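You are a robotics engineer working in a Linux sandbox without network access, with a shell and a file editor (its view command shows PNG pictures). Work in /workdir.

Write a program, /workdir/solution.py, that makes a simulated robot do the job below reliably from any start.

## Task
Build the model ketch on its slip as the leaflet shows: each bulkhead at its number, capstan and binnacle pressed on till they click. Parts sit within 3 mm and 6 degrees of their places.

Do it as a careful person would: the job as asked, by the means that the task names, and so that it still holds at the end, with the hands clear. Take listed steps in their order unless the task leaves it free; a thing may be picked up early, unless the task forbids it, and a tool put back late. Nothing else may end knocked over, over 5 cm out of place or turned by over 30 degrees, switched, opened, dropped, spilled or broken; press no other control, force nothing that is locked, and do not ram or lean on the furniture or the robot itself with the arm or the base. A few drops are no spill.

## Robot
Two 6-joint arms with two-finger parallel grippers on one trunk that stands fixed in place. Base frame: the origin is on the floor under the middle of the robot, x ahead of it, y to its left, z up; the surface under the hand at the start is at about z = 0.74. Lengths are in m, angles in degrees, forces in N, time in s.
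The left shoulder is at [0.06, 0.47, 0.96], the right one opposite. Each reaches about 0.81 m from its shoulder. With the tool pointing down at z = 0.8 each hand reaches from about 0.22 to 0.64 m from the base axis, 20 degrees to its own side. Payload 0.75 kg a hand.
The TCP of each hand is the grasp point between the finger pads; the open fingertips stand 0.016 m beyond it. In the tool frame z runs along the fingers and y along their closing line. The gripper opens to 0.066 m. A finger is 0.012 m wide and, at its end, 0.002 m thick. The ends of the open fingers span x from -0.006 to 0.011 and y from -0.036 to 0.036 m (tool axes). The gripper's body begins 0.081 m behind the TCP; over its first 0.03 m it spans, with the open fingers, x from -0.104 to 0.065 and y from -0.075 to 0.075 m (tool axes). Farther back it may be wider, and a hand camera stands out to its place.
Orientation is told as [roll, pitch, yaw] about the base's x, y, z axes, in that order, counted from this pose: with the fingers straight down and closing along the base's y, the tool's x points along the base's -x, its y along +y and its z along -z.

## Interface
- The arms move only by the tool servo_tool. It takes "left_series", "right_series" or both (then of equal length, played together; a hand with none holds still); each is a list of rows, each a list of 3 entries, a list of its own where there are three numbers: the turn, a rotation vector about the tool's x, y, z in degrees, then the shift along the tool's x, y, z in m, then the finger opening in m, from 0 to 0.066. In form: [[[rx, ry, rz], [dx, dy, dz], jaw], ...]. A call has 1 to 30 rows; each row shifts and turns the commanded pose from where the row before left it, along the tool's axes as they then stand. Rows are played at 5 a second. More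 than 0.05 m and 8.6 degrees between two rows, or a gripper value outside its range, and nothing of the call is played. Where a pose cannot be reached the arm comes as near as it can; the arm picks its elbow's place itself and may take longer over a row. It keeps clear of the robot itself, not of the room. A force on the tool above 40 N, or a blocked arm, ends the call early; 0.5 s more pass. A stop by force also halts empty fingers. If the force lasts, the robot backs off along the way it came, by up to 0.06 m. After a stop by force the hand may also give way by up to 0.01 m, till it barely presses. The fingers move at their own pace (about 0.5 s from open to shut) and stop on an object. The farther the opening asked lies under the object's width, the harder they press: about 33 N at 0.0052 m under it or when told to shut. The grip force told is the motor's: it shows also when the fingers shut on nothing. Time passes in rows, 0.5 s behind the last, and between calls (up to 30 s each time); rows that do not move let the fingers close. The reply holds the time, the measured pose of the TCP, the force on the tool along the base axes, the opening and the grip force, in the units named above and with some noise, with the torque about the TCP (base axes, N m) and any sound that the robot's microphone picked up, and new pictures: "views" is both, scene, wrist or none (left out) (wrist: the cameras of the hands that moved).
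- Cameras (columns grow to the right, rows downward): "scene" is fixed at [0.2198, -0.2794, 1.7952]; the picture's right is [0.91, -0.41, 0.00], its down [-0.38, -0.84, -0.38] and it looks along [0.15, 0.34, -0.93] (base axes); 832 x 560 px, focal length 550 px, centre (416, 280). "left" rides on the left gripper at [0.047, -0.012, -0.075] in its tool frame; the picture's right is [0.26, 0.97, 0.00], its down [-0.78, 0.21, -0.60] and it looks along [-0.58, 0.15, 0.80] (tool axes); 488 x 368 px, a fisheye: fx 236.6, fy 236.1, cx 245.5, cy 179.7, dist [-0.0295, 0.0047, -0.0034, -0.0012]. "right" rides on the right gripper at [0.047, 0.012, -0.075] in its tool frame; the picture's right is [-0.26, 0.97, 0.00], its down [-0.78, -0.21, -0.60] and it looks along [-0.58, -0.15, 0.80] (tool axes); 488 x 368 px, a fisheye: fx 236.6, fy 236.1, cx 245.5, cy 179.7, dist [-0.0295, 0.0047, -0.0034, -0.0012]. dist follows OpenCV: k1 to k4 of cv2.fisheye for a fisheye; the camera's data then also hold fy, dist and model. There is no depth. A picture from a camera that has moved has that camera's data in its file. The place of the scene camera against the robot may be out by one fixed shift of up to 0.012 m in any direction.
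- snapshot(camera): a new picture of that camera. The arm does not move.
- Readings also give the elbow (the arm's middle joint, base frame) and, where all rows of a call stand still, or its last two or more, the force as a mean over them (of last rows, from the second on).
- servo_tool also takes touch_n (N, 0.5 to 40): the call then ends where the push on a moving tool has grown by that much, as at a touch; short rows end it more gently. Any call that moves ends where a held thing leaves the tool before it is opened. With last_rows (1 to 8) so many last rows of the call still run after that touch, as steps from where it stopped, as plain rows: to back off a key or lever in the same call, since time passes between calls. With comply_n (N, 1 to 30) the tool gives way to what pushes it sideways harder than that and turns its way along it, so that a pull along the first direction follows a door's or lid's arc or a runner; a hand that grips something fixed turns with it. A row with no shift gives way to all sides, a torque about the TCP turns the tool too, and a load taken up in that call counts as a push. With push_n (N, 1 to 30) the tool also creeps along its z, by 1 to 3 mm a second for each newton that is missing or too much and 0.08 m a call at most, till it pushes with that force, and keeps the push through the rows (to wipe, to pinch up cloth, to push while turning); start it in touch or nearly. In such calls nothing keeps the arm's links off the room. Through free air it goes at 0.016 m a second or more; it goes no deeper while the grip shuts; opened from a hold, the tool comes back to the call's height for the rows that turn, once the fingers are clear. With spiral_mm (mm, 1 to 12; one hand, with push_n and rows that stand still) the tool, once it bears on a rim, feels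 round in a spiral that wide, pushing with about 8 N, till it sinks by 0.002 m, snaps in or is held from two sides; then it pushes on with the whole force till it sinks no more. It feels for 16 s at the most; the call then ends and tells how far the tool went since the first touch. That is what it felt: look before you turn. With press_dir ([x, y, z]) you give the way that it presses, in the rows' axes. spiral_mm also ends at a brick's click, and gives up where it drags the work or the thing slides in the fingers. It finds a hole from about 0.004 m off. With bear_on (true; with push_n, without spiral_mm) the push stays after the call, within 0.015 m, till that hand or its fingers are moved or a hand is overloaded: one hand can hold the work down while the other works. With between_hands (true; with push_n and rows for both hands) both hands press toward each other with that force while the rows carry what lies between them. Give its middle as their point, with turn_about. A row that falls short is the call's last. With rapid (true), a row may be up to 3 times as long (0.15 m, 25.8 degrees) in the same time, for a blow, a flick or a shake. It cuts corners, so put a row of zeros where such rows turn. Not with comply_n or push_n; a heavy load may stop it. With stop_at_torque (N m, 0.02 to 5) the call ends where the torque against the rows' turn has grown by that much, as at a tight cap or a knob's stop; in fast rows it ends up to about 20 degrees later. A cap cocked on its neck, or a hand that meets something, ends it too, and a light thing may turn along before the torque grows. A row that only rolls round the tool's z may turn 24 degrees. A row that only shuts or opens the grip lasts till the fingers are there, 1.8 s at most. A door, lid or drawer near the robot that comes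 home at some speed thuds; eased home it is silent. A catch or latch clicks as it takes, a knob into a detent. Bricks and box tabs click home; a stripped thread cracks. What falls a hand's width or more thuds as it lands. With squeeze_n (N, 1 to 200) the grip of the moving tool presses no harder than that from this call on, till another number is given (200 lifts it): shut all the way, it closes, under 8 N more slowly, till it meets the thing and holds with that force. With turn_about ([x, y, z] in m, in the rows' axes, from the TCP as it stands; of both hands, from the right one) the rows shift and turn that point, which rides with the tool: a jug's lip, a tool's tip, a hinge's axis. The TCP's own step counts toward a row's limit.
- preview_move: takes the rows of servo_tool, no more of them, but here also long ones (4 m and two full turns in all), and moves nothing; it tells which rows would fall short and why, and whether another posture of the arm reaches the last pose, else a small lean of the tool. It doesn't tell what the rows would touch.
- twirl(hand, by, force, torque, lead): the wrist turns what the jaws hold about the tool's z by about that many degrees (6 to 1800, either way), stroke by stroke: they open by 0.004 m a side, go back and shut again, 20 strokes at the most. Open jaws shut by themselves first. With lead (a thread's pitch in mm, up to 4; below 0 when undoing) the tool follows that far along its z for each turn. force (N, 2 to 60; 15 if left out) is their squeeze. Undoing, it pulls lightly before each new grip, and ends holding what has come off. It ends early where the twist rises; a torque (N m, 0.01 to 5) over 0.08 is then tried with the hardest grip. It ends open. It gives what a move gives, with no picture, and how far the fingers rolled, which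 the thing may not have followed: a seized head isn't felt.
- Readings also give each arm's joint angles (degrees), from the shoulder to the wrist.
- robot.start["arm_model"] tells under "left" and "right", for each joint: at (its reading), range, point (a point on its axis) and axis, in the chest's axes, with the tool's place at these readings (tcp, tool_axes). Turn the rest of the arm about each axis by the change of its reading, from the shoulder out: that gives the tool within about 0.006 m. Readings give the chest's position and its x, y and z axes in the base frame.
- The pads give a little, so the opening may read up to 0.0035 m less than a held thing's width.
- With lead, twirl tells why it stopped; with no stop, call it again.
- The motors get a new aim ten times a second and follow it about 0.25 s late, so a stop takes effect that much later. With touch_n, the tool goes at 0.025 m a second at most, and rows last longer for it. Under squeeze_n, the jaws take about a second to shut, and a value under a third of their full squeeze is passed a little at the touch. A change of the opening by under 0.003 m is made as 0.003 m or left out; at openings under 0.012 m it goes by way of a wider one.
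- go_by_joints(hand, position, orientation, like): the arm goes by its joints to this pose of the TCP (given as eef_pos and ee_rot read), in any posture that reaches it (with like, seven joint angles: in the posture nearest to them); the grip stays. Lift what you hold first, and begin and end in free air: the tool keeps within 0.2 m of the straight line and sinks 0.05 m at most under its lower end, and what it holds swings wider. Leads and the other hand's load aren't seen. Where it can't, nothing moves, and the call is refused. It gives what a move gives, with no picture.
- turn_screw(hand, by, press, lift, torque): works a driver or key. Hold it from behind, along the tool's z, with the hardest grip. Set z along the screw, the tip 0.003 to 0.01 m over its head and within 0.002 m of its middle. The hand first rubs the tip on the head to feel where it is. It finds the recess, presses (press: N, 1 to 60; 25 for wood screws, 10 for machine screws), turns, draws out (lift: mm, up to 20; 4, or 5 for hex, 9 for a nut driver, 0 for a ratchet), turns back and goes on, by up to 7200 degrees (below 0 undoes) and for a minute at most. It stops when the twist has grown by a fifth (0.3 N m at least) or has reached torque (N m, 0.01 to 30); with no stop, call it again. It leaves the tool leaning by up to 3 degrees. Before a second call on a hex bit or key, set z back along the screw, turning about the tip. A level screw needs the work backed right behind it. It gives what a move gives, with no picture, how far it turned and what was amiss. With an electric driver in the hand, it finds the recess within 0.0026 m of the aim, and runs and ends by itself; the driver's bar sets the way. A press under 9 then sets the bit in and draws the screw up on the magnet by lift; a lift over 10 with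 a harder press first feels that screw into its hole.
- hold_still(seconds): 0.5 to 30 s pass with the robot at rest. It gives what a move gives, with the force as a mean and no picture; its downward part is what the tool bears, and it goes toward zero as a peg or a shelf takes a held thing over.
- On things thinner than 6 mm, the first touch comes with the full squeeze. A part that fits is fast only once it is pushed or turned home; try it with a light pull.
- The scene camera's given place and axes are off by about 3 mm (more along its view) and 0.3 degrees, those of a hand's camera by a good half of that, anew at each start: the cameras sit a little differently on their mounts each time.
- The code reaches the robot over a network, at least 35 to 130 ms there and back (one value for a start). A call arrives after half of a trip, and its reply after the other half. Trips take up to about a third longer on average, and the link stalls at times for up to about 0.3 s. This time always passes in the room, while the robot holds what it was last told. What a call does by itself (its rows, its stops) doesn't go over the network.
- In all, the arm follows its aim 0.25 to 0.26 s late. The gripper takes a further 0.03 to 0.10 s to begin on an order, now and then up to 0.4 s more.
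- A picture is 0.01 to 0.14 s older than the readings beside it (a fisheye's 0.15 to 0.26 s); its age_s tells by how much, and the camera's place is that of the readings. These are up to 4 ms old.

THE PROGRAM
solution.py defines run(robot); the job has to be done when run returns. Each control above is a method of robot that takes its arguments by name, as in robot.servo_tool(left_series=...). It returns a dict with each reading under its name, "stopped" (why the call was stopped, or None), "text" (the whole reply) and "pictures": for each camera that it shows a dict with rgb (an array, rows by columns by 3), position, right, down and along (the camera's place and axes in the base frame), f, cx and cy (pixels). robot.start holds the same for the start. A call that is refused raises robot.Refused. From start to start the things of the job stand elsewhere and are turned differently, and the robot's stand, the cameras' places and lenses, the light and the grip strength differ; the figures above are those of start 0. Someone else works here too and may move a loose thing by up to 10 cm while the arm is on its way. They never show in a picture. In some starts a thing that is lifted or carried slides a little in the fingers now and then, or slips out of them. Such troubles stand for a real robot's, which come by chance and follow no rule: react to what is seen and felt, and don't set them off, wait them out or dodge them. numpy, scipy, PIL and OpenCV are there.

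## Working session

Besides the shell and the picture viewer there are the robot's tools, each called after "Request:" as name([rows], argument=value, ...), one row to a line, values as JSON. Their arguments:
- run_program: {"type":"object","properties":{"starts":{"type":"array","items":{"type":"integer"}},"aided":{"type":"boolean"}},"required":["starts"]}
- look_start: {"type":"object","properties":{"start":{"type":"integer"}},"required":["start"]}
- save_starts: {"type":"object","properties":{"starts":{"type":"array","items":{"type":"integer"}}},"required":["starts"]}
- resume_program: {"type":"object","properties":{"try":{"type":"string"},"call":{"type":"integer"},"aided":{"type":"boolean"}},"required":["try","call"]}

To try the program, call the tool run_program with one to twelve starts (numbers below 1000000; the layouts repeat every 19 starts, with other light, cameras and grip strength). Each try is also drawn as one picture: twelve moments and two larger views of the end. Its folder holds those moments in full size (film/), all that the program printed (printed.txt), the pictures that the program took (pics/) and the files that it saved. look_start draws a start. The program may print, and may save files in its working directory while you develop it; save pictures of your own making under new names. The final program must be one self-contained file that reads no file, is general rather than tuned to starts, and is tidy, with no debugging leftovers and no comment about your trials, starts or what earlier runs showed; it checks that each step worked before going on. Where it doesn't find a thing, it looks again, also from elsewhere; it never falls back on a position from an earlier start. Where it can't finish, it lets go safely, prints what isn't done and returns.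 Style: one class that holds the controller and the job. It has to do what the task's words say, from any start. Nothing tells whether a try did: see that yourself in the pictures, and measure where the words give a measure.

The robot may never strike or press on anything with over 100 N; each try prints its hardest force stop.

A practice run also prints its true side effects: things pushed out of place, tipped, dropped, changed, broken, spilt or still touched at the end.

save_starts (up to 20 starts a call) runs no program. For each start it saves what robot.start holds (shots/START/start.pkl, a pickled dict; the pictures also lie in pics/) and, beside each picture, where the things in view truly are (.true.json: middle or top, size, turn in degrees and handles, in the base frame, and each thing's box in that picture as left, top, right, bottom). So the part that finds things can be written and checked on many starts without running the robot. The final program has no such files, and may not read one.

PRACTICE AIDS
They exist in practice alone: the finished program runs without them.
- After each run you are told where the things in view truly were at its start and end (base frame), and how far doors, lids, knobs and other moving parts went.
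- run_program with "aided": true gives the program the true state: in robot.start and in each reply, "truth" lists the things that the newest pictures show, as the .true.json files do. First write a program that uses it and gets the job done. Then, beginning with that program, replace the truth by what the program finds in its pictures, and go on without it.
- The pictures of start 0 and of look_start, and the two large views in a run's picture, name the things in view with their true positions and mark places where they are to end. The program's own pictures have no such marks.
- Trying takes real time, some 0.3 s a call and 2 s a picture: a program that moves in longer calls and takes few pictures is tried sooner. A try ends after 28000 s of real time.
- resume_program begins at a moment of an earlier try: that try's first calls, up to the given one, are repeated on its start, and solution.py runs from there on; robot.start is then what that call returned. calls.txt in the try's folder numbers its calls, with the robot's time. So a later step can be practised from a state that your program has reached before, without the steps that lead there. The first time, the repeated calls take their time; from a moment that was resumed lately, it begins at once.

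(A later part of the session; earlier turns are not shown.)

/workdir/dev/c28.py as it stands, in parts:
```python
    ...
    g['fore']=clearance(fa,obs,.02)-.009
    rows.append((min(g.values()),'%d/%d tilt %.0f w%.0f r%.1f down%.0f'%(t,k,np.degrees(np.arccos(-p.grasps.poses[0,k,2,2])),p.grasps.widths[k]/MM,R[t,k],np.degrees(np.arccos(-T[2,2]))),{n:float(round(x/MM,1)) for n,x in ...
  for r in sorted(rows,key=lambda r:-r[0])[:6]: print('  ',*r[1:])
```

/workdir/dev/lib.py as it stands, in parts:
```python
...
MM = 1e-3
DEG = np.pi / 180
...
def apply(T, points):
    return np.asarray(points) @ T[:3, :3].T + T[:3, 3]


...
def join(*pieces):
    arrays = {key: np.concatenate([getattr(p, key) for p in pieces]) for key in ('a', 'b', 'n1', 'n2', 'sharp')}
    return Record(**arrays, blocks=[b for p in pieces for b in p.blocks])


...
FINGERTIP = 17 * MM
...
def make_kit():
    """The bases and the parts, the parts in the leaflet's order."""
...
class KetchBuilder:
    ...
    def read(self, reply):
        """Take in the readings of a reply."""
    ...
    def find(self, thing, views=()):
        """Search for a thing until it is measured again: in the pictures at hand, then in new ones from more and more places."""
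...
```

```bash
cd /workdir && cat src/move.py
```

```text
    # ------------------------------------------------------------ moving
    # The joints have friction, so each trails the motors' aim by a lead that depends on the way it last moved.

    def other(self, arm):
        return self.arms['left' if arm.name == 'right' else 'right']

    def play(self, arm, aims, rest=1, stride=0.045, **options):
        """Lead the motors' aim through these poses, then let the arm come to rest."""
        rows, jaw = [], float(np.clip(arm.jaw, 0, WIDEST))
        for aim in aims:
            step = difference(aim, arm.aim)
            count = int(max(np.linalg.norm(step[:3]) / stride, np.linalg.norm(step[3:]) / (8 * DEG))) + 1
            for _ in range(count):
                shift, angle = (step / count).reshape(2, 3) @ arm.aim[:3, :3]
                rows.append([(angle / DEG).tolist(), shift.tolist(), jaw])
                arm.aim = nudged(arm.aim, step / count)
        rows += [[[0, 0, 0], [0, 0, 0], jaw]] * rest
        for first in range(0, len(rows), 30):
            self.read(self.robot.servo_tool(**{arm.name + '_series': rows[first:first + 30]}, **options))
            if self.reply['stopped'] or 'out of reach' in self.reply['text']:
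                arm.aim, arm.synced = arm_frames(arm.shoulder, arm.q).tool, False
                raise RuntimeError(f"the {arm.name} arm stopped short: {self.reply['stopped'] or 'out of reach'}")

    def sync(self, arm):
        """Rows are steps from the motors' aim, which a move by joints makes known."""
        if not arm.synced:
            arm.aim, arm.synced = arm_frames(arm.shoulder, arm.q + joint_leads(arm.q)[0] / 2).tool, True
            angles = Rotation.from_matrix(arm.aim[:3, :3] @ FINGERS_DOWN).as_euler('xyz', degrees=True)
            self.read(self.robot.go_by_joints(hand=arm.name, position=arm.aim[:3, 3].tolist(), orientation=angles.tolist(),
                                              like=list(self.reply[arm.name + '_joint angles'])))

    def follow(self, arm, path, **options):
        """Move through true joint angles, with the leads that the joints need."""
        here, lead, aims = self.joints(arm), solve_joints(arm.shoulder, arm.aim) - arm.q, []
        for q in path:
            lead, here = np.clip(lead + 8 * (q - here), *joint_leads(q)), q
            aims.append(arm_frames(arm.shoulder, q - arm.errors.sum(0) + lead).tool)
        self.play(arm, aims, **options)

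    def glide(self, arm, *goals, pace=0.012, **options):
        """Move the tool along straight lines, by pace in each row."""
        here, path = self.place(arm), []
        for goal in goals:
            step = difference(goal, here)
            count = int((np.linalg.norm(step[:3]) + 0.15 * np.linalg.norm(step[3:])) / pace) + 1
            path += [nudged(here, step * k / count) for k in range(1, count + 1)] + [goal]
            here = goal
        self.follow(arm, solve_joints(arm.shoulder, np.array(path)), **options)

    def set_jaw(self, arm, opening, **options):
        if opening != arm.jaw:
            arm.jaw = opening
            self.play(arm, [], rest=2, **options)

    def bodies(self, arm, q=None, opening=None):
        """The hand, the arm and what the hand holds, as (solid, pose)."""
        frames = arm_frames(arm.shoulder, self.joints(arm) if q is None else q)
        held = [(arm.held.solid, frames.tool @ arm.held.local)] if arm.held else []
        links = [(HAND[3], frames.forearm), (UPPER_ARM, frames.upper)]
        return hand_bodies(frames.tool, arm.width if opening is None else opening) + links + held

    def obstacles(self, *but):
        """The room and the things that no hand holds."""
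        held = [arm.held for arm in self.arms.values()]
        fixed = [STAND] + [UNSEEN] * (not self.board.known)
        return [(thing.solid, self.place(thing)) for thing in self.known(*but, *held)] + [(body, np.eye(4)) for body in fixed]

    def raised(self, arm, q, shift):
        """The posture with the tool shifted, and drawn in as far as it takes to stay within reach."""
        tool = shifted(arm_frames(arm.shoulder, q).tool, shift)
        inward = -np.array([np.cos(q[0]), np.sin(q[0]), 0])
        postures = solve_joints(arm.shoulder, np.array([shifted(tool, inward * k * 0.02) for k in range(8)]))
        return np.clip(postures[np.argmax(joint_room(postures) > 0)], JOINT_LOW, JOINT_HIGH)

    def find_route(self, arm, end, margin=0.022, slack=0.0):
        """Postures to pass on the way to the end, with straight moves of the joints between them. Where the start or the
        end is tighter than the margin, the gap has to grow with the distance from it, beyond a slack."""
        start, obstacles = self.joints(arm), self.obstacles() + self.bodies(self.other(arm))
        opening = arm.width if arm.held else min(arm.width, arm.jaw)
        tight = [(q, clearance(self.bodies(arm, q, opening), obstacles, margin)) for q in (start, end)]
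        tight = [(q, gap) for q, gap in tight if gap < margin]

        def free(q):
            need = min([margin] + [gap - 2 * MM + 0.2 * max(sweep(arm.shoulder, q, near) - slack, 0) for near, gap in tight])
            return clearance(self.bodies(arm, q, opening), obstacles, margin, need) >= need

        def ways_out(q):
            back = -arm_frames(arm.shoulder, q).tool[:3, 2]
            shifts = [Z * 0.04, Z * 0.09, Z * 0.16, Z * 0.24, back * 0.07, back * 0.14, back * 0.1 + Z * 0.1]
            shifts += [(x, y, 0.14) for x, y in circle(0, 0, 0.05, 6)] * bool(slack)
            return [self.raised(arm, q, shift) for shift in shifts] + [np.r_[q[0], folded[1:5], q[5]] for folded in (REST, UPRIGHT)]

        @lru_cache(maxsize=None)
        def length(a, b):
            return sweep(arm.shoulder, stops[a], stops[b])

        @lru_cache(maxsize=None)
        def passable(a, b):
            shares = np.linspace(1, 0, int(length(a, b) / 0.02) + 2, endpoint=False)
            return all(free(stops[a] + share * (stops[b] - stops[a])) for k in (0, 2, 1, 3) for share in shares[k::4])

        stops = [start, *ways_out(start), *ways_out(end), end]
        last, half = len(stops) - 1, len(stops) // 2
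        routes = [sorted({0, a, b, last}) for a in range(half) for b in range(half, last + 1)]
        for route in sorted(routes, key=lambda route: sum(map(length, route, route[1:])) + 0.03 * len(route)):
            if all(map(passable, route, route[1:])):
                return [stops[k] for k in route[1:]]
        return None

    def travel(self, arm, goal, jaw=None):
        """Bring the arm to a posture, or its tool to a pose, keeping clear of everything. If a new opening is given, the
        fingers have the narrower one on the way."""
        self.sync(arm)
        end, other = goal if goal.ndim == 1 else solve_joints(arm.shoulder, goal), self.other(arm)
        jaw = arm.jaw if jaw is None else jaw
        arm.jaw = min(arm.jaw, jaw)
        route = clearance(self.bodies(arm, end), self.bodies(other), 0.03) >= 0.03 and self.find_route(arm, end)
        if not route and not self.resting(other) and goal is not REST:
            self.rest(other)
            route = self.find_route(arm, end)
        route = route or self.find_route(arm, end, 0.02, 0.07) or self.find_route(arm, end, 0.01, 0.2)
        if not route:
            raise RuntimeError(f'no free way for the {arm.name} arm')
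        here, path = self.joints(arm), []
        for q in route:
            count = int(max(sweep(arm.shoulder, here, q) / 0.045, np.linalg.norm(q - here) / (7 * DEG))) + 2
            path += list(np.linspace(here, q, count + 1)[1:]) + [q]
            here = q
        self.follow(arm, path)
        self.set_jaw(arm, jaw)

    def resting(self, arm):
        return np.abs(self.joints(arm) - REST).max() < 8 * DEG

    def rest(self, arm):
        if not self.resting(arm):
            self.travel(arm, REST)

    # ------------------------------------------------------------ fine moves
    # They come in from above and from one side, so that no joint has to turn back through its friction.

    def tool_for(self, arm, node, goal):
        """The pose of the tool that brings the node, which is the arm or rides on it, to the goal."""
        return goal if node is arm else goal @ inverse(node.local)

    def drifts(self, arm):
        """The outward direction, and how far the wrist goes that way for its descent when only the shoulder, or only
        the elbow, bends."""
        q = self.joints(arm)
        points, outward = arm_frames(arm.shoulder, q).points, np.array([np.cos(q[0]), np.sin(q[0]), 0])
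        return outward, *[(points[4] - point)[2] / ((points[4] - point) @ outward) for point in points[1:3]]

    def close_in(self, arm, node, goal, height, angle=0.6 * DEG):
        """Bring the node to the given height over the goal."""
        tool = self.tool_for(arm, node, goal)
        outward, shoulder, elbow = self.drifts(arm)
        slope = -outward * (max((shoulder + elbow) / 2, -0.3) if shoulder > 0.03 else 0.3) - 0.3 * np.cross(Z, outward)
        self.glide(arm, shifted(tool, Z * (height + 0.034) + slope * 0.027), shifted(tool, Z * (height + 0.02) + slope * 0.014))
        for _ in range(3):
            error = difference(tool, self.place(arm))[3:]
            if np.linalg.norm(error) < angle:
                break
            self.play(arm, [nudged(arm.aim, np.r_[0, 0, 0, error])])
        while self.height(node, goal) > height + 0.4 * MM:
            left = self.height(node, goal) - height
            step = min(left, 3.5 * MM if left > 7 * MM else 2.5 * MM)
            self.step_down(arm, node, shifted(goal, slope * max(left - step - 4 * MM, 0)), step)
            if self.lag(arm) > 7 * MM:
                raise RuntimeError(f'the {arm.name} hand met something on its way down')

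    def height(self, node, goal):
        return self.place(node)[2, 3] - goal[2, 3]

    @staticmethod
    def lag(arm):
        """How far the arm is held back from going down; it pushes with about 1 N for each mm."""
        free = arm_frames(arm.shoulder, arm.q + np.r_[0, joint_leads(arm.q)[1][1], -0.4 * DEG, 0, 0, 0]).tool
        return free[2, 3] - arm.aim[2, 3]

    def step_down(self, arm, node, goal, step, gain=0.8):
        """One step down that also steers the node over the goal."""
        miss = gain * (goal[:3, 3] - self.place(node)[:3, 3]) * (1, 1, 0)
        outward, _, elbow = self.drifts(arm)
        miss += outward * max(min(elbow, 0) * step - miss @ outward, 0)
        self.play(arm, [shifted(arm.aim, miss - Z * step)], rest=0, stride=5 * MM)

    def lower(self, arm, node, goal, height, push, step=3 * MM, gain=0.6):
        """Go down to a height over the goal, unless the arm is held back by push; tells whether it got there."""
        while self.height(node, goal) > height + 0.4 * MM:
            if self.lag(arm) > push:
                return False
            self.step_down(arm, node, goal, min(step, self.height(node, goal) - height + 0.4 * MM), gain)
        return True

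    def reach_in(self, arm, goal):
        """Go the last bit along the fingers."""
        for back in (0.014, 0.007, 0):
            self.play(arm, [shifted(arm.aim, 0.8 * difference(goal @ pose(-Z * back), self.place(arm))[:3])], stride=5 * MM)

    def press(self, arm, tool, force):
        """Add to the push straight down. Each joint is led by as much as it will give, and the tool is kept over its pose."""
        frames = arm_frames(arm.shoulder, self.joints(arm))
        motions = np.c_[np.cross(frames.axes, frames.tool[:3, 3] - frames.points), frames.axes]
        miss = difference(tool, frames.tool) * (1, 1, 0, 1, 1, 1)
        self.play(arm, [nudged(arm.aim, 0.5 * miss - force * (motions[:, 2] / STIFFNESS) @ motions)], rest=0, stride=8 * MM)

    def ease(self, arm):
        """Stop pushing down."""
        if self.lag(arm) > 3 * MM:
            self.play(arm, [shifted(arm.aim, Z * (self.lag(arm) - 2 * MM))], rest=0, stride=8 * MM)

    # ------------------------------------------------------------ choosing where to look from

    def viewpoint(self, arm, point, things, sights=(), ranges=(0.13, 0.18, 0.25), avoid=(), along=np.zeros(3)):
        """A posture from which the arm's camera sees much of the things at the point; if it can, it looks along the
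        given line and far from the earlier sights. None if there is no such posture."""
        lens, mount, other = arm.camera.lens, arm.camera.local, self.other(arm)
        azimuth, rise, reach = (v.ravel() for v in np.meshgrid(np.arange(0, 360, 20) * DEG, np.radians([18, 33, 50, 70]), ranges))
        sight = -np.c_[np.cos(azimuth) * np.cos(rise), np.sin(azimuth) * np.cos(rise), np.sin(rise)]
        ahead = unit(Z * 0.17 - mount[:3, 3])
        own = np.array([unit(np.cross(Y, ahead)), np.cross(ahead, unit(np.cross(Y, ahead))), ahead])
        level = unit(np.cross(Z, sight))
        roll = np.arange(8)[:, None, None] * np.pi / 4
        first = np.cos(roll) * level + np.sin(roll) * np.cross(sight, level)
        tools = np.tile(np.eye(4), (8, len(sight), 1, 1))
        tools[..., :3, :3] = np.stack([first, np.cross(sight, first), np.broadcast_to(sight, first.shape)], -1) @ own
        tools[..., :3, 3] = point - sight * reach[:, None] - tools[..., :3, :3] @ mount[:3, 3]
        q = solve_joints(arm.shoulder, tools)
        cost = 0.15 * np.linalg.norm(q - self.joints(arm), axis=-1) + sum(2.5 * (sight @ s) ** 2 for s in sights)
        cost -= 2 * np.minimum(np.abs(sight @ along), 0.75) + np.minimum(np.sin(rise), 0.7)
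        fresh = (sight @ np.reshape(sights, (-1, 3)).T < 0.88).all(1)
        cost = np.where((joint_room(q - arm.errors.sum(0)) > 4 * DEG) & fresh, cost, np.inf)
        obstacles = self.obstacles() + self.bodies(other) + list(avoid)
        options = []
        for k in np.argsort(cost.min(0) + np.log(reach)):
            rolls = (r for r in np.argsort(cost[:, k]) if np.isfinite(cost[r, k]))
            r = next((r for r in rolls if clearance(self.bodies(arm, q[r, k], WIDEST), obstacles, 0.03, 0.03) >= 0.03), None)
            if r is not None:
                lens.pose = tools[r, k] @ mount
                lens.screens = [(hand_screen(WIDEST, True), tools[r, k]), *self.screens(other)]
                worth = 0.0 if things else -np.log(reach[k])
                for thing in things:
                    place = self.place(thing)
                    edges = edge_points(lens, thing.shape, place, self.shapes(thing), 6)
                    near = np.exp(-(np.linalg.norm(apply(place, edges.points) - point, axis=1) / 0.08) ** 2)
                    worth += np.log(near.sum() + 1)
                options.append((cost[r, k] - worth, r, k))
                if len(options) == 20:
                    break
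        return q[min(options)[1:]] if options else None

    def sight(self, camera, point):
        return unit(point - self.place(camera)[:3, 3])

    def middle(self, thing):
        return apply(self.place(thing), thing.solid.centre)
```

```bash
cd /workdir && cat > dev/c40.py <<'E'
import sys,re,glob
for run in sys.argv[1:]:
  for d in sorted(glob.glob(f'runs/{run}_start*')):
    L=open(d+'/steps.txt').read().split('\n'); cur=None
    for l in L:
        m=re.match(r'\[(\d+)\] push_home (\w+) (capstan|binnacle) (\d+)',l)
        if m: cur=[d[5:],m[1],m[2],m[3],m[4]]; seq=[]; continue
        if cur:
            m=re.search(r'press \[(.*?)\] .* lag (\S+) F \[(.*?)\] w (\S+)',l)
            if m: seq.append('%s/%s/%s'%(m[1].split()[2],m[2],m[3].split(', ')[2]))
            if 'snap' in l: seq.append('SNAP')
            if 'let_go' in l: print(*cur,' '.join(seq)); cur=None
E
python3 dev/c40.py 030 031; grep -n "grasp_force" -r runs/031_start1/calls.txt | head -2; head -c 600 runs/031_start1/calls.txt
```

```text
030_start13 528 right capstan 3 SNAP
030_start13 581 left binnacle 3 SNAP
030_start18 474 right capstan 3 -0./12.5/11.9 SNAP -1.5/16.8/14.2
030_start18 528 left binnacle 3 SNAP
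030_start2 516 right capstan 3 -0.3/17.6/14.0
030_start2 538 left capstan 12 -0.7/10.5/17.5 -0.7/13.3/18.3 -1.3/15.5/17.5 SNAP -2.5/17.0/18.3
030_start2 637 left binnacle 3 -0.6/14.9/14.9 -0.8/21.5/14.0 SNAP -1.8/27.2/12.9
030_start5 542 right capstan 3 -0.2/15.7/13.4
030_start5 560 left capstan 12 -0.6/14.1/12.1 SNAP -1.7/19.2/14.7
030_start5 613 left binnacle 3 SNAP
031_start0 509 right capstan 3 -0.2/13.9/19.8 -0.2/18.9/22.3 SNAP -1.2/23.0/18.4
031_start0 554 right binnacle 3 -0.2/17.1/10.7
031_start0 573 left binnacle 12 SNAP -1.4/9.8/23.7
031_start1 558 right capstan 3 SNAP -1.2/13.2/16.5
031_start1 631 right binnacle 3 0.1/18.3/12.4
031_start1 650 left binnacle 12 -1.4/7.4/16.3 -1.5/10.1/18.8 -4.5/10.0/13.9 -5.7/11.7/18.2 -6.4/13.8/20.5 -9.4/13.6/18.8
031_start1 915 left binnacle 3 -1./10.4/19.9 -1.1/13.5/19.5 -2.5/15.4/15.7 -4.8/16.3/20.4 -5.6/18.7/21.7 -9./18.6/19.4
031_start1 940 left binnacle 12 -0.3/11.1/15.9 -2.6/13.0/17.2 -3.1/16.7/18.5 -5.2/18.8/20.1 -5.5/22.6/21.7 -9.7/22.6/21.1
031_start3 495 right capstan 3 -1.5/11.3/12.2 -1.8/15.5/16.1 -3.3/18.4/16.2 -6.4/19.7/14.0 -8./22.5/18.3
031_start3 519 right capstan 12 -0.2/12.3/18.9 -0.4/16.6/17.6 -1.5/19.9/17.9 -5.8/20.0/14.9 -5.8/24.4/17.5 -8.5/26.0/21.1
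031_start3 563 right capstan 3 -0.1/12.0/17.0 SNAP -3./14.6/16.6
031_start3 614 left binnacle 3 SNAP -1.8/9.0/19.0
031_start4 530 right capstan 3 -0.2/12.7/13.5 -0.4/17.9/16.9 -1.2/22.6/17.5 -1.5/27.6/18.8 -3.5/30.9/18.6 -4.8/34.9/20.3 -6./38.9/25.8 -7.9/42.2/27.2
031_start4 556 right capstan 12 -0.3/10.6/15.6 -0.3/15.1/15.0 -0.5/19.4/17.5 -0.4/24.0/15.4 -5.8/23.1/14.4 -5.9/27.4/17.6 -6./31.7/21.1 SNAP -6.8/35.2/26.8
031_start4 617 left binnacle 3 SNAP -1./9.4/15.8
031_start5 619 right capstan 3 -0.1/18.5/15.2
031_start5 638 left capstan 12 -0.3/12.4/14.5 SNAP -1.9/17.2/14.7
031_start5 693 left binnacle 3 SNAP
031_start6 513 right capstan 3 SNAP -1.2/12.5/18.1
031_start6 571 left binnacle 3 SNAP -0.7/12.6/20.4
031_start7 552 right capstan 3 SNAP -0.9/10.3/9.0
031_start7 606 left binnacle 3 SNAP -0.9/10.3/21.0
031_start8 573 right capstan 3 -0.2/14.3/12.9
031_start8 593 left capstan 12 -0.3/12.5/16.5 -0.4/17.0/20.7 -0.5/21.5/19.2 SNAP -0.7/25.8/18.8
031_start8 695 left binnacle 3 -0.3/8.5/20.0 -0.9/10.3/20.0 -1.2/12.5/20.0 -1.4/14.6/22.7 -1.8/16.6/24.3 -9.7/10.9/16.7
031_start8 763 left binnacle 3 SNAP -1.2/7.5/15.2
1 1.1 s go_by_joints
2 5.2 s servo_tool
3 6.0 s go_by_joints
4 10.0 s servo_tool
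5 10.1 s snapshot
6 23.6 s servo_tool
7 23.6 s snapshot
8 31.5 s servo_tool
9 31.6 s snapshot
10 37.2 s servo_tool
11 37.3 s snapshot
12 44.4 s servo_tool
13 44.5 s snapshot
14 51.0 s servo_tool
15 51.1 s snapshot
16 59.4 s servo_tool
17 60.8 s servo_tool
18 60.9 s snapshot
19 67.8 s servo_tool
20 68.0 s snapshot
21 75.2 s servo_tool
22 76.9 s servo_tool
23 77.0 s snapshot
24 80.1 s servo_tool
25 80.2 s snapshot
26 87.4 s servo_tool
27 91.6 s servo_tool
28 91.6 s snapshot
29 96.5 s servo_tool
30 96.5 s snapshot
31
```

```bash
cd /workdir; cat src/plan.py
```

```text
    # ------------------------------------------------------------ choosing grasps

    @staticmethod
    def reach_costs(arm, tools, lift, fine=False):
        """How awkward poses of the tool are for the arm, there and lifted; fine work wants a well bent elbow."""
        lifted = tools.copy()
        lifted[..., 2, 3] += lift
        q = solve_joints(arm.shoulder, np.array([tools, lifted])) - arm.errors.sum(0)
        room = joint_room(q).min(0)
        costs = 2.5 * np.exp(-np.abs(room) / (10 * DEG)) + fine * np.exp(3.5 - q[0, ..., 2] / (15 * DEG))
        return np.where((room > 0) & (tools[..., 2, 2] < 1.1 - fine), costs, np.inf)

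    @staticmethod
    def opening(tool, width, obstacles):
        """How far to open the fingers for coming down to a pose, and the gap that this leaves."""
        ways = []
        for opening in min(width + 0.014, WIDEST), width + 0.008:
            gap = 7 * MM
            for height in (0, 0.015, 0.032, 0.05):
                gap = clearance(hand_bodies(shifted(tool, Z * height), opening), obstacles, gap, MM) if gap > MM else 0
            ways.append((gap, opening))
            if gap > 2.5 * MM:
                break
        gap, opening = max(ways)
        return opening, gap

    def gap_cost(self, arm, tool, width, obstacles):
        """How tight it is for the open hand to come down to a pose."""
        opening, gap = self.opening(tool, width, obstacles)
        if gap <= MM or clearance([(HAND[3], arm_frames(arm.shoulder, solve_joints(arm.shoulder, tool)).forearm)], obstacles, 0.01) < 0.01:
            return np.inf
        return 1.4 * np.exp((MM - gap) / (1.5 * MM)) + (opening < width + 0.01)

    def options(self, thing, at, lift, but=(), fine=False):
        """The grasps of a thing at a pose: how awkward they are (by arm, turn and grasp) and how tight."""
        arms, tools = list(self.arms.values()), at @ thing.grasps.poses
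        obstacles = self.obstacles(thing, *but) + [(thing.solid, at)]

        @lru_cache(maxsize=None)
        def tightness(a, turned, k):
            return self.gap_cost(arms[a], tools[turned, k], thing.grasps.widths[k], obstacles)

        return Record(arms=arms, reach=np.array([self.reach_costs(arm, tools, lift, fine) for arm in arms]), tightness=tightness)

    def pick_options(self, part):
        return self.options(part, self.place(part), 0.07)

    def seat_options(self, part):
        return self.options(part, self.seat(part), part.entry + 0.04, fine=True)

    @staticmethod
    def best_turns(options):
        """For each arm and grasp, the cost of its best turn."""
        count, _, grasps = options.reach.shape
        return np.array([[cheapest(options.reach[a, :, k], lambda turned: options.tightness(a, turned, k))[1]
                          for k in range(grasps)] for a in range(count)])

    def seat(self, part):
        """Where a part belongs."""
        host = self.things[part.host]
        return (self.place(host) if host.host is None or host.parent is self.slip else self.seat(host)) @ part.seat

    def plan_carry(self, part):
        """The arm, turn and grasp that bring a part from where it is to its seat, and what that costs."""
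        here, there = self.pick_options(part), self.seat_options(part)
        index, cost = cheapest(here.reach[:, :, None] + there.reach[:, None] + part.grasps.costs,
                               lambda a, t1, t2, k: here.tightness(a, t1, k) + there.tightness(a, t2, k))
        return index and (here.arms[index[0]], index[1], index[3]), cost

    def plan_pick(self, part):
        """The arm, turn and grasp that get hold of a part, if need be askew by a pose of the tool; and what that costs."""
        random = np.random.default_rng(part.picks)
        steps = random.uniform(-1, 1, (80, 6)) * (3 * MM, 0, 3 * MM, 35 * DEG, 8 * DEG, 48 * DEG) * np.linspace(0, 1, 80)[:, None] ** 0.3
        skews = np.array([PADS @ nudged(np.eye(4), step) @ inverse(PADS) for step in steps])
        arms, at = list(self.arms.values()), self.place(part)
        tools, obstacles = at @ part.grasps.poses, self.obstacles(part) + [(part.solid, at)]
        turned, k = np.nonzero((tools[..., 2, 2] < -0.3) & (np.abs(tools[..., 2, 1]) < 0.6))
        tools = tools[turned, k][:, None] @ skews
        costs = 0.3 * part.grasps.costs[k][:, None] + 1.5 * steps.any(1) + np.linalg.norm(steps * (300, 0, 300, 6, 4, 4), axis=1)
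        index, cost = cheapest(np.array([self.reach_costs(arm, tools, 0.07) for arm in arms]) + costs,
                               lambda a, g, s: self.gap_cost(arms[a], tools[g, s], part.grasps.widths[k[g]], obstacles))
        return index and (arms[index[0]], turned[index[1]], k[index[1]], skews[index[2]]), cost

    def plan_fit(self, arm, part):
        """The turn in which a held part is best fitted, or None."""
        tools, obstacles = self.seat(part) @ part.turns @ inverse(part.local), self.obstacles()
        index, _ = cheapest(self.reach_costs(arm, tools, part.entry + 0.04, True),
                            lambda turned: self.gap_cost(arm, tools[turned], arm.width, obstacles))
        return index and part.turns[index]

    def on_bench(self, points, margin):
        """Which points lie so far inside the bench's edges."""
        return (np.abs(apply(inverse(self.place(self.bench)), points)[..., :2]) < np.subtract((0.396, 0.596), margin)).all(-1)

    def fit_costs(self, part):
        """For each arm and grasp, how awkward it is to fit a part that is held so."""
        return self.best_turns(self.seat_options(part)) + part.grasps.costs

    def plan_detour(self, arm, part, grip, width):
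        """How to go on with a part that cannot be fitted as it is held at grip: a method with its arguments, or None."""
        usable = self.fit_costs(part)
        goal, cost = self.plan_relay(arm, part, grip, width, usable)
        meeting, other_cost = self.plan_handover(arm, part, grip, width, usable[int(arm.name == 'left')])
        if other_cost < cost:
            return self.hand_over, arm, part, *meeting
        return (self.put_down, arm, part, goal) if cost < 20 else None

    def plan_handover(self, giver, part, grip, width, usable):
        """Where to hold out a part, and the turn and grasp with which the other hand takes it; and what that costs."""
        taker, holding = self.other(giver), hand_bodies(grip, min(width + 0.014, WIDEST))
        fingers, costs = part.grasps.poses, np.tile(usable, (len(part.turns), 1))
        for turned, k in zip(*np.nonzero(np.isfinite(costs))):
            way = [hand_bodies(fingers[turned, k] @ pose(-Z * back), min(part.grasps.widths[k] + 0.014, WIDEST)) for back in (0, 0.02, 0.04)]
            gap = clearance(sum(way, []), holding, 0.012, 3 * MM)
            free = gap > 3 * MM and clearance(sum(way, []), [(part.solid, np.eye(4))], MM, MM) >= MM
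            costs[turned, k] += np.exp((5 * MM - gap) / (2 * MM)) if free else np.inf
        turned, k = np.unravel_index(np.argsort(costs, axis=None)[:30], costs.shape)
        random = np.random.default_rng(0)
        holds = np.tile(np.eye(4), (12000, 1, 1))
        holds[:, :3, :3] = Rotation.random(len(holds), random).as_matrix()
        holds[:, :3, 3] = random.uniform((0.26, -0.15, 0.92), (0.46, 0.15, 1.08), (len(holds), 3))
        giving = self.reach_costs(giver, holds @ grip, 0)
        holds, giving = holds[giving < 1.5], giving[giving < 1.5]
        taking = [self.reach_costs(taker, holds[:, None] @ fingers[turned, k] @ pose(-Z * back), 0) for back in (0, 0.09)]
        obstacles = self.obstacles(part)

        def crowding(h, g):
            tools = holds[h] @ grip, holds[h] @ fingers[turned[g], k[g]] @ pose(-Z * 0.09)
            first, second = [self.bodies(arm, solve_joints(arm.shoulder, tool), WIDEST) for arm, tool in zip((giver, taker), tools)]
            return 0 if min(clearance(first + second, obstacles, 0.05), clearance(first, second, 0.05) + 0.01) >= 0.045 else np.inf

        total = giving[:, None] + np.maximum(*taking) + costs[turned, k]
        index, cost = cheapest(np.where(total < total.min(initial=20) + 1.5, total, np.inf), crowding)
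        return index and (holds[index[0]], turned[index[1]], k[index[1]]), cost

    def plan_relay(self, arm, part, grip, width, usable):
        """Where to put down a part that is held at grip, if possible so that it can be taken again in a way that fits;
        and what that costs, which is 20 or more where it cannot."""
        obstacles, table = self.obstacles(part), [(self.bench.solid, self.place(self.bench))]
        spots = [p for x in np.arange(0.22, 0.56, 0.03) for y in np.arange(-0.56, 0.57, 0.04) for p in [np.array([x, y, TABLE])]]
        spots += [apply(self.place(self.board), (x, y, MAT * MM)) for x in (-0.1, -0.05, 0, 0.05) for y in (0, 0.03, 0.06)]
        room = min(part.solid.radius, 0.035) + 0.02
        ball = solid(lathe([(room / MM, 2), (room / MM, 40)], count=8).blocks, 0.01)
        spots = [p for p in spots if self.on_bench(p, room) and clearance([(ball, pose(p))], obstacles, MM, MM) >= MM]
        spots = np.array([flat_pose(*p, yaw) for p in spots[::len(spots) // 40 + 1] for yaw in np.arange(0, 360, 30) * DEG])
        lying = [stance for stance in part.stances if apply(stance, part.solid.centre)[2] < 0.02]
        places, costs = [], []
        for stance in (lying + list(stances(part.shape, [-self.place(part)[2, :3]]))) * bool(len(spots)):
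            tools = spots[0] @ stance @ part.grasps.poses
            turned, k = np.nonzero((tools[..., 2, 2] < -0.5) & (np.abs(tools[..., 2, 1]) < 0.2) & np.isfinite(usable).any(0))
            gaps = np.array([self.gap_cost(arm, tools[i, j], part.grasps.widths[j], table) for i, j in zip(turned, k)])
            again = spots[:, None] @ stance @ part.grasps.poses[turned, k]
            onward = [self.reach_costs(a, again, 0.07) + gaps + cost[k] for a, cost in zip(self.arms.values(), usable)]
            onward = np.min(onward, axis=(0, 2), initial=20) if len(places) < len(lying) else 25
            places.append(spots @ stance)
            costs.append(self.reach_costs(arm, places[-1] @ grip, 0.07) + onward)

        def tightness(s, k):
            borne = self.on_bench(apply(places[s][k], (part.solid.points + part.solid.centre) / 2), 0.01).all()
            clear = borne and clearance([(part.solid, shifted(places[s][k], Z * 0.015))], obstacles, 0.012) >= 0.012
            return self.gap_cost(arm, places[s][k] @ grip, width, obstacles) if clear else np.inf

        index, cost = cheapest(np.array(costs), tightness)
        return index and places[index[0]][index[1]], cost

    # ------------------------------------------------------------ choosing where a base should stand

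    def plan_drag(self, base, goal):
        """The arm and grasp that drag a base to the goal, or None."""
        start, riders = self.place(base), self.riders(base)
        step = difference(goal, start)
        path = np.array([nudged(start, step * share) for share in np.linspace(0, 1, 5)])
        others = self.obstacles(base, self.bench, *riders)
        gaps = [clearance([(base.solid, T)], others, 0.01) for T in path]
        if min(gaps[1:]) < min(gaps[0], 0.01) - MM:
            return None
        here = self.options(base, start, 0.05)
        there = self.options(base, goal, 0.05, riders)
        along = np.array([self.reach_costs(arm, path[:, None, None] @ base.grasps.poses, 0.05).max(0) for arm in here.arms])
        index, _ = cheapest(along + base.grasps.costs, lambda *index: here.tightness(*index) + there.tightness(*index))
        return index and (here.arms[index[0]], *index[1:])

    def plan_tow(self, goal):
        """The arm and the grasp at an end of the slip that bring it nearest to the goal, and its poses on the way; or None.
        The slip turns as friction makes it. The stern goes first, for the hand needs more room there."""
        arms, grips, start = list(self.arms.values()), slip_ends(), self.place(self.slip)
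        load = [self.slip] + self.riders(self.slip)
        others, things, obstacles = self.obstacles(*load), self.obstacles(self.bench, *load), self.obstacles()
        least = clearance([(self.slip.solid, start)], things, 0.012) - 2 * MM
        paths = np.array([[[start @ np.linalg.matrix_power(flat_pose(x, y, 0, grip[0, 3] * y / 0.16 ** 2), k) for k in range(12)]
                           for x, y in circle(0, 0, 0.015, 12)] for grip in grips])
        tools, misses = paths @ grips[:, None, None], np.reshape([astray(T, goal) for T in paths.reshape(-1, 4, 4)], paths.shape[:3])
        costs = np.maximum.accumulate([self.reach_costs(arm, tools, 0.04) for arm in arms], -1)
        costs += 100 * misses + 15 * grips[:, 0, 3, None, None]

        @lru_cache(maxsize=None)
        def free(g, way, k):
            if k == 0:
                return clearance([body for back in (0, 0.02, 0.04, 0.06) for body in hand_bodies(tools[g, 0, 0] @ pose(-Z * back), 0.022)],
                                 obstacles, 3 * MM) >= 3 * MM
            return (free(g, way * (k > 1), k - 1) and clearance([(self.slip.solid, paths[g, way, k])], things, least) >= least
                    and clearance(hand_bodies(tools[g, way, k], 0.022), others, 8 * MM) >= 8 * MM)

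        index, _ = cheapest(np.where(misses < astray(start, goal) - 5 * MM, costs, np.inf), lambda _, *way: 0 if free(*way) else np.inf)
        return index and (arms[index[0]], grips[index[1]], paths[index[1:3]][1:index[3] + 1])

    def riders(self, base):
        """The things that stand on a base."""
        return [thing for thing in self.known() if thing.parent is base or getattr(thing.parent, 'parent', None) is base]

    def plan_stand(self, base, needs):
        """A better place for a base, or None. Each need is a list of ways to meet it: an arm, poses of the tool in the
        base's frame, their costs and how far they lift. The first need counts the most."""
        start = self.place(base)
        steps = np.array([(x, y, yaw) for x in np.arange(-0.27, 0.1, 0.03) for y in np.arange(-0.16, 0.17, 0.04)
                          for yaw in np.arange(-60, 61, 15) * DEG]).round(6)
        stands = np.array([nudged(start, np.r_[x, y, 0, 0, 0, yaw]) for x, y, yaw in steps])
        moved = np.linalg.norm(steps * (5, 5, 1), axis=1)
        borne = self.on_bench(stands[:, None, :3, 3] + stands[:, None, :3, 0] * [[-0.12], [0.12]], 0.03).all(1)
        stands, moved = stands[borne | (moved == 0)], moved[borne | (moved == 0)]
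        costs = moved + 2.0 * (moved > 0)
        for k, ways in enumerate(needs):
            ways = [np.concatenate([(self.reach_costs(arm, some[:, None] @ tools, lift, base is self.slip) + cost).min(1)
                                    for some in np.array_split(stands, len(stands) // 60 + 1)]) for arm, tools, cost, lift in ways]
            costs += np.min(ways + [np.full(len(stands), 14.0 if k else 100.0)], axis=0)
        index, _ = cheapest(costs, lambda k: np.inf if moved[k] and not self.plan_drag(base, stands[k])
                            else 8 * (base is self.slip and not self.towable(stands[k])))
        return stands[index] if moved[index] else None

    def towable(self, stand):
        """Whether the slip could be towed home from a stand."""
        others = self.obstacles(self.slip, *self.parts)
        return astray(stand, self.slip.home) < 0.03 or any(
            np.isfinite([self.reach_costs(arm, tool, 0.04) for arm in self.arms.values()]).any()
            and clearance(hand_bodies(tool, WIDEST) + hand_bodies(tool @ pose(-Z * 0.06), WIDEST), others, 0.02) >= 0.02
            for tool in (stand @ grip for grip in slip_ends() if grip[0, 3] < 0))

    def seat_needs(self, part):
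        """The ways to reach a part's seat, for plan_stand()."""
        picks = np.minimum(self.best_turns(self.pick_options(part)), 6.0) + part.grasps.costs
        seat, ways = inverse(self.place(self.slip)) @ self.seat(part), []
        slant = part.grasps.poses[0, :, 2, 2]
        for arm, costs in zip(self.arms.values(), picks):
            order = np.array([k for k in np.argsort(costs) if slant[k] < -0.3])
            order = order[np.unique(part.grasps.poses[0, order, :3, :3].round(2), axis=0, return_index=True)[1]]
            ways.append((arm, (seat @ part.grasps.poses[:, order]).reshape(-1, 4, 4), np.tile(costs[order], len(part.turns)),
                         part.entry + 0.04))
        return ways

    def pick_needs(self, part):
        """The ways to reach a part in the rack, for plan_stand()."""
        downward = part.grasps.poses[0, :, 2, 2] < -0.5
        tools = (part.local @ part.grasps.poses[:, downward]).reshape(-1, 4, 4)
        return [(arm, tools, np.tile(part.grasps.costs[downward], len(part.turns)), 0.07) for arm in self.arms.values()]
```

```bash
cd /workdir && cat > dev/c41.py <<'E'
import sys,re,glob
sys.path.insert(0,'dev')
from lib import *
g=make_kit()['dinghy']['grasps']
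for run in sys.argv[1:]:
  for d in sorted(glob.glob(f'runs/{run}_start*')):
    L=open(d+'/steps.txt').read().split('\n')
    for i,l in enumerate(L):
        m=re.match(r'\[(\d+)\] take (\w+) dinghy (\d+) (\d+)(.*)',l)
        if m:
            P=g.poses[0,int(m[4])]; tip=apply(P,(0,0,FINGERTIP))/MM
            last='';out='ok';w=''
            for x in L[i+1:]:
                if 'step [' in x: last=x
                if 'TROUBLE' in x: out=x[x.find('Error(')+6:][:60][-32:]; break
                if re.search(r'\] (fit|plan_detour|plan_fit|set_aside)',x): break
            for x in L[i+1:]:
                if out=='ok' and ' w ' in x and float(x.split(' w ')[1])<g.widths[int(m[4])]/MM+2: w=x.split(' w ')[1]; break
            print(d[5:],m[1],m[2],'k',m[4],'W%.0f'%(g.widths[int(m[4])]/MM),'tilt %.0f'%(np.arccos(-P[2,2])/DEG),'x.z %.1f'%P[2,0],'tipz %.0f'%tip[2],'skew'*bool(m[5].strip()),last[last.find('['  ,8):last.find(' F ')],w,out)
E
python3 dev/c41.py 027 028 029 030 031 2>&1 | cut -c1-190; grep -n "snap'" -B6 -A6 src/world.py | head -60
```

```text
027_start0 254 right k 68 W48 tilt 60 x.z 0.9 tipz 7 skew [-0.7 -1.3 -1. ] [ 0.6 -0.8 -0.2] lag 2.8  'the fingers missed the dinghy')
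027_start0 275 right k 80 W24 tilt 45 x.z 0.7 tipz 9 skew [-0.  -0.2 -1.6] [ 0.7 -0.6  0.1] lag 1.9  'the fingers missed the dinghy')
027_start0 297 right k 78 W24 tilt 35 x.z 0.6 tipz 9 skew   'no free way for the right arm')
027_start0 297 right k 78 W24 tilt 35 x.z 0.6 tipz 9 skew   'no free way for the right arm')
027_start0 297 right k 78 W24 tilt 35 x.z 0.6 tipz 9 skew   'no free way for the right arm')
027_start0 297 right k 78 W24 tilt 35 x.z 0.6 tipz 9 skew   'no free way for the right arm')
027_start0 297 right k 78 W24 tilt 35 x.z 0.6 tipz 9 skew   'no free way for the right arm')
027_start0 297 right k 78 W24 tilt 35 x.z 0.6 tipz 9 skew   'no free way for the right arm')
027_start0 297 right k 78 W24 tilt 35 x.z 0.6 tipz 9 skew   'no free way for the right arm')
027_start0 297 right k 78 W24 tilt 35 x.z 0.6 tipz 9 skew   'no free way for the right arm')
027_start0 297 right k 78 W24 tilt 35 x.z 0.6 tipz 9 skew   'no free way for the right arm')
027_start0 297 right k 78 W24 tilt 35 x.z 0.6 tipz 9 skew   'no free way for the right arm')
027_start0 297 right k 78 W24 tilt 35 x.z 0.6 tipz 9 skew   'no free way for the right arm')
027_start0 297 right k 78 W24 tilt 35 x.z 0.6 tipz 9 skew   'no free way for the right arm')
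027_start10 228 right k 13 W26 tilt 25 x.z 0.4 tipz 4  [-1.6 -0.2 -1.8] [-0.2  0.4 -0. ] lag 1.0 23.2 ok
027_start2 246 right k 90 W48 tilt 150 x.z -0.5 tipz 7 skew [-2.1 -0.5 -1. ] [0.2 0.5 0.4] lag 1.2  'the fingers missed the dinghy')
027_start2 265 right k 14 W26 tilt 25 x.z 0.4 tipz 6  [-0.   0.  -1.4] [ 0.3 -0.1 -0. ] lag 1.2 23.3 ok
027_start4 233 right k 14 W26 tilt 25 x.z 0.4 tipz 6  [ 0.   0.3 -0.6] [ 0.2 -0.1  0.1] lag 3.6 24.0 ok
027_start4 254 left k 90 W48 tilt 150 x.z -0.5 tipz 7 skew [-1.4  1.  -2.7] [0.4 0.5 0.2] lag 0.8 24.0 ok
030_start13 651 right k 20 W26 tilt 35 x.z 0.6 tipz 6  [-0.   0.5 -0.9] [ 0.3 -0.2  0.2] lag -1.3 23.4 ok
030_start18 579 right k 14 W26 tilt 25 x.z 0.4 tipz 6  [-0.9 -0.2 -1.1] [ 0.2 -0.3  0.1] lag 1.3 23.4 ok
030_start2 690 right k 14 W26 tilt 25 x.z 0.4 tipz 6  [-0.6  0.1 -0.6] [ 0.2 -0.5  0.1] lag 1.1 23.7 ok
030_start5 662 right k 20 W26 tilt 35 x.z 0.6 tipz 6  [ 0.3  0.4 -0.7] [-0.2 -0.5 -0.3] lag 1.7 23.4 ok
031_start0 633 right k 68 W48 tilt 60 x.z 0.9 tipz 7 skew [ 0.2  0.6 -0.6] [ 0.1  0.2 -0.3] lag -3.4  'the fingers missed the dinghy')
031_start0 654 right k 26 W26 tilt 45 x.z 0.7 tipz 6  [0.1 0.7 0. ] [ 0.5 -0.4 -0.5] lag 1.2 23.2 ok
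031_start1 710 right k 11 W26 tilt 12 x.z -0.2 tipz 6  [ 0.2 -0.6 -0. ] [ 0.1 -0.3 -0.3] lag 0.9  : stopped in row 4 (right hand):
031_start1 733 right k 10 W26 tilt 12 x.z -0.2 tipz 4  [-2.2 -0.9 -1.9] [-0.3  0.2 -0.4] lag 0.1 23.5 ok
031_start3 664 right k 14 W26 tilt 25 x.z 0.4 tipz 6  [-0.4  0.3 -0.3] [-0.   0.1 -0.1] lag 0.6  : stopped in row 4 (right hand):
031_start3 686 right k 11 W26 tilt 12 x.z -0.2 tipz 6  [-0.8 -1.1  0.3] [-0.2  0.4 -0.1] lag 1.4  : stopped in row 4 (right hand):
031_start3 706 right k 13 W26 tilt 25 x.z 0.4 tipz 4  [-0.7 -1.3 -0.9] [0.2 0.2 0.2] lag 1.2 23.4 ok
031_start4 671 right k 14 W26 tilt 25 x.z 0.4 tipz 6  [-2.6 -1.9 -1.4] [-0.5  0.7 -0.1] lag 1.5 23.8 ok
031_start5 754 right k 20 W26 tilt 35 x.z 0.6 tipz 6  [-2.2 -0.7 -1.6] [ 0.1 -0.  -0.3] lag 0.7 22.8 ok
031_start6 632 right k 14 W26 tilt 25 x.z 0.4 tipz 6  [-0.8  0.7 -0.8] [-0.2 -0.2  0.2] lag 1.9  'the fingers missed the dinghy')
031_start6 653 right k 11 W26 tilt 12 x.z -0.2 tipz 6  [-0.2 -0.2 -1.4] [0.  0.1 0.1] lag 1.6  : stopped in row 3 (right hand):
031_start6 675 right k 8 W26 tilt 12 x.z 0.2 tipz 6  [-1.2  0.4 -1.6] [0.  0.1 0.2] lag 1.9  : stopped in row 4 (right hand):
031_start6 695 right k 14 W26 tilt 25 x.z 0.4 tipz 6  [-0.6  0.2  0.4] [ 0.1 -0.1  0.5] lag 1.2  'the fingers missed the dinghy')
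031_start6 713 right k 14 W26 tilt 25 x.z 0.4 tipz 6  [-1.9  0.5 -0.5] [-0.2 -0.7  0.3] lag 1.8 23.2 ok
031_start7 656 right k 14 W26 tilt 25 x.z 0.4 tipz 6  [-2.5 -0.7 -1. ] [-0.2  0.2  0.4] lag 1.6 23.5 ok
031_start8 815 right k 14 W26 tilt 25 x.z 0.4 tipz 6  [-0.8 -1.2 -0. ] [ 0.3  0.1 -0. ] lag 1.0  'the fingers missed the dinghy')
031_start8 835 right k 20 W26 tilt 35 x.z 0.6 tipz 6  [-0.4 -0.1 -0.1] [-0.4  0.4 -0.3] lag 0.3 23.0 ok
44-
45-    def read(self, reply):
46-        """Take in the readings of a reply."""
47-        for name, arm in self.arms.items():
48-            self.set_joints(arm, read_pose(reply[name + '_eef_pos'], reply[name + '_ee_rot']))
49-            arm.width = reply[name + '_width']
50:            if arm.held and any(sound in reply['text'] for sound in ('snap', 'click')):
51-                arm.held.clicked = True
52-        self.reply = reply
53-
54-    def set_joints(self, arm, tool):
55-        """The part of a joint's error that depends on the posture is forgotten as the arm moves."""
56-        q = solve_joints(arm.shoulder, tool)
```

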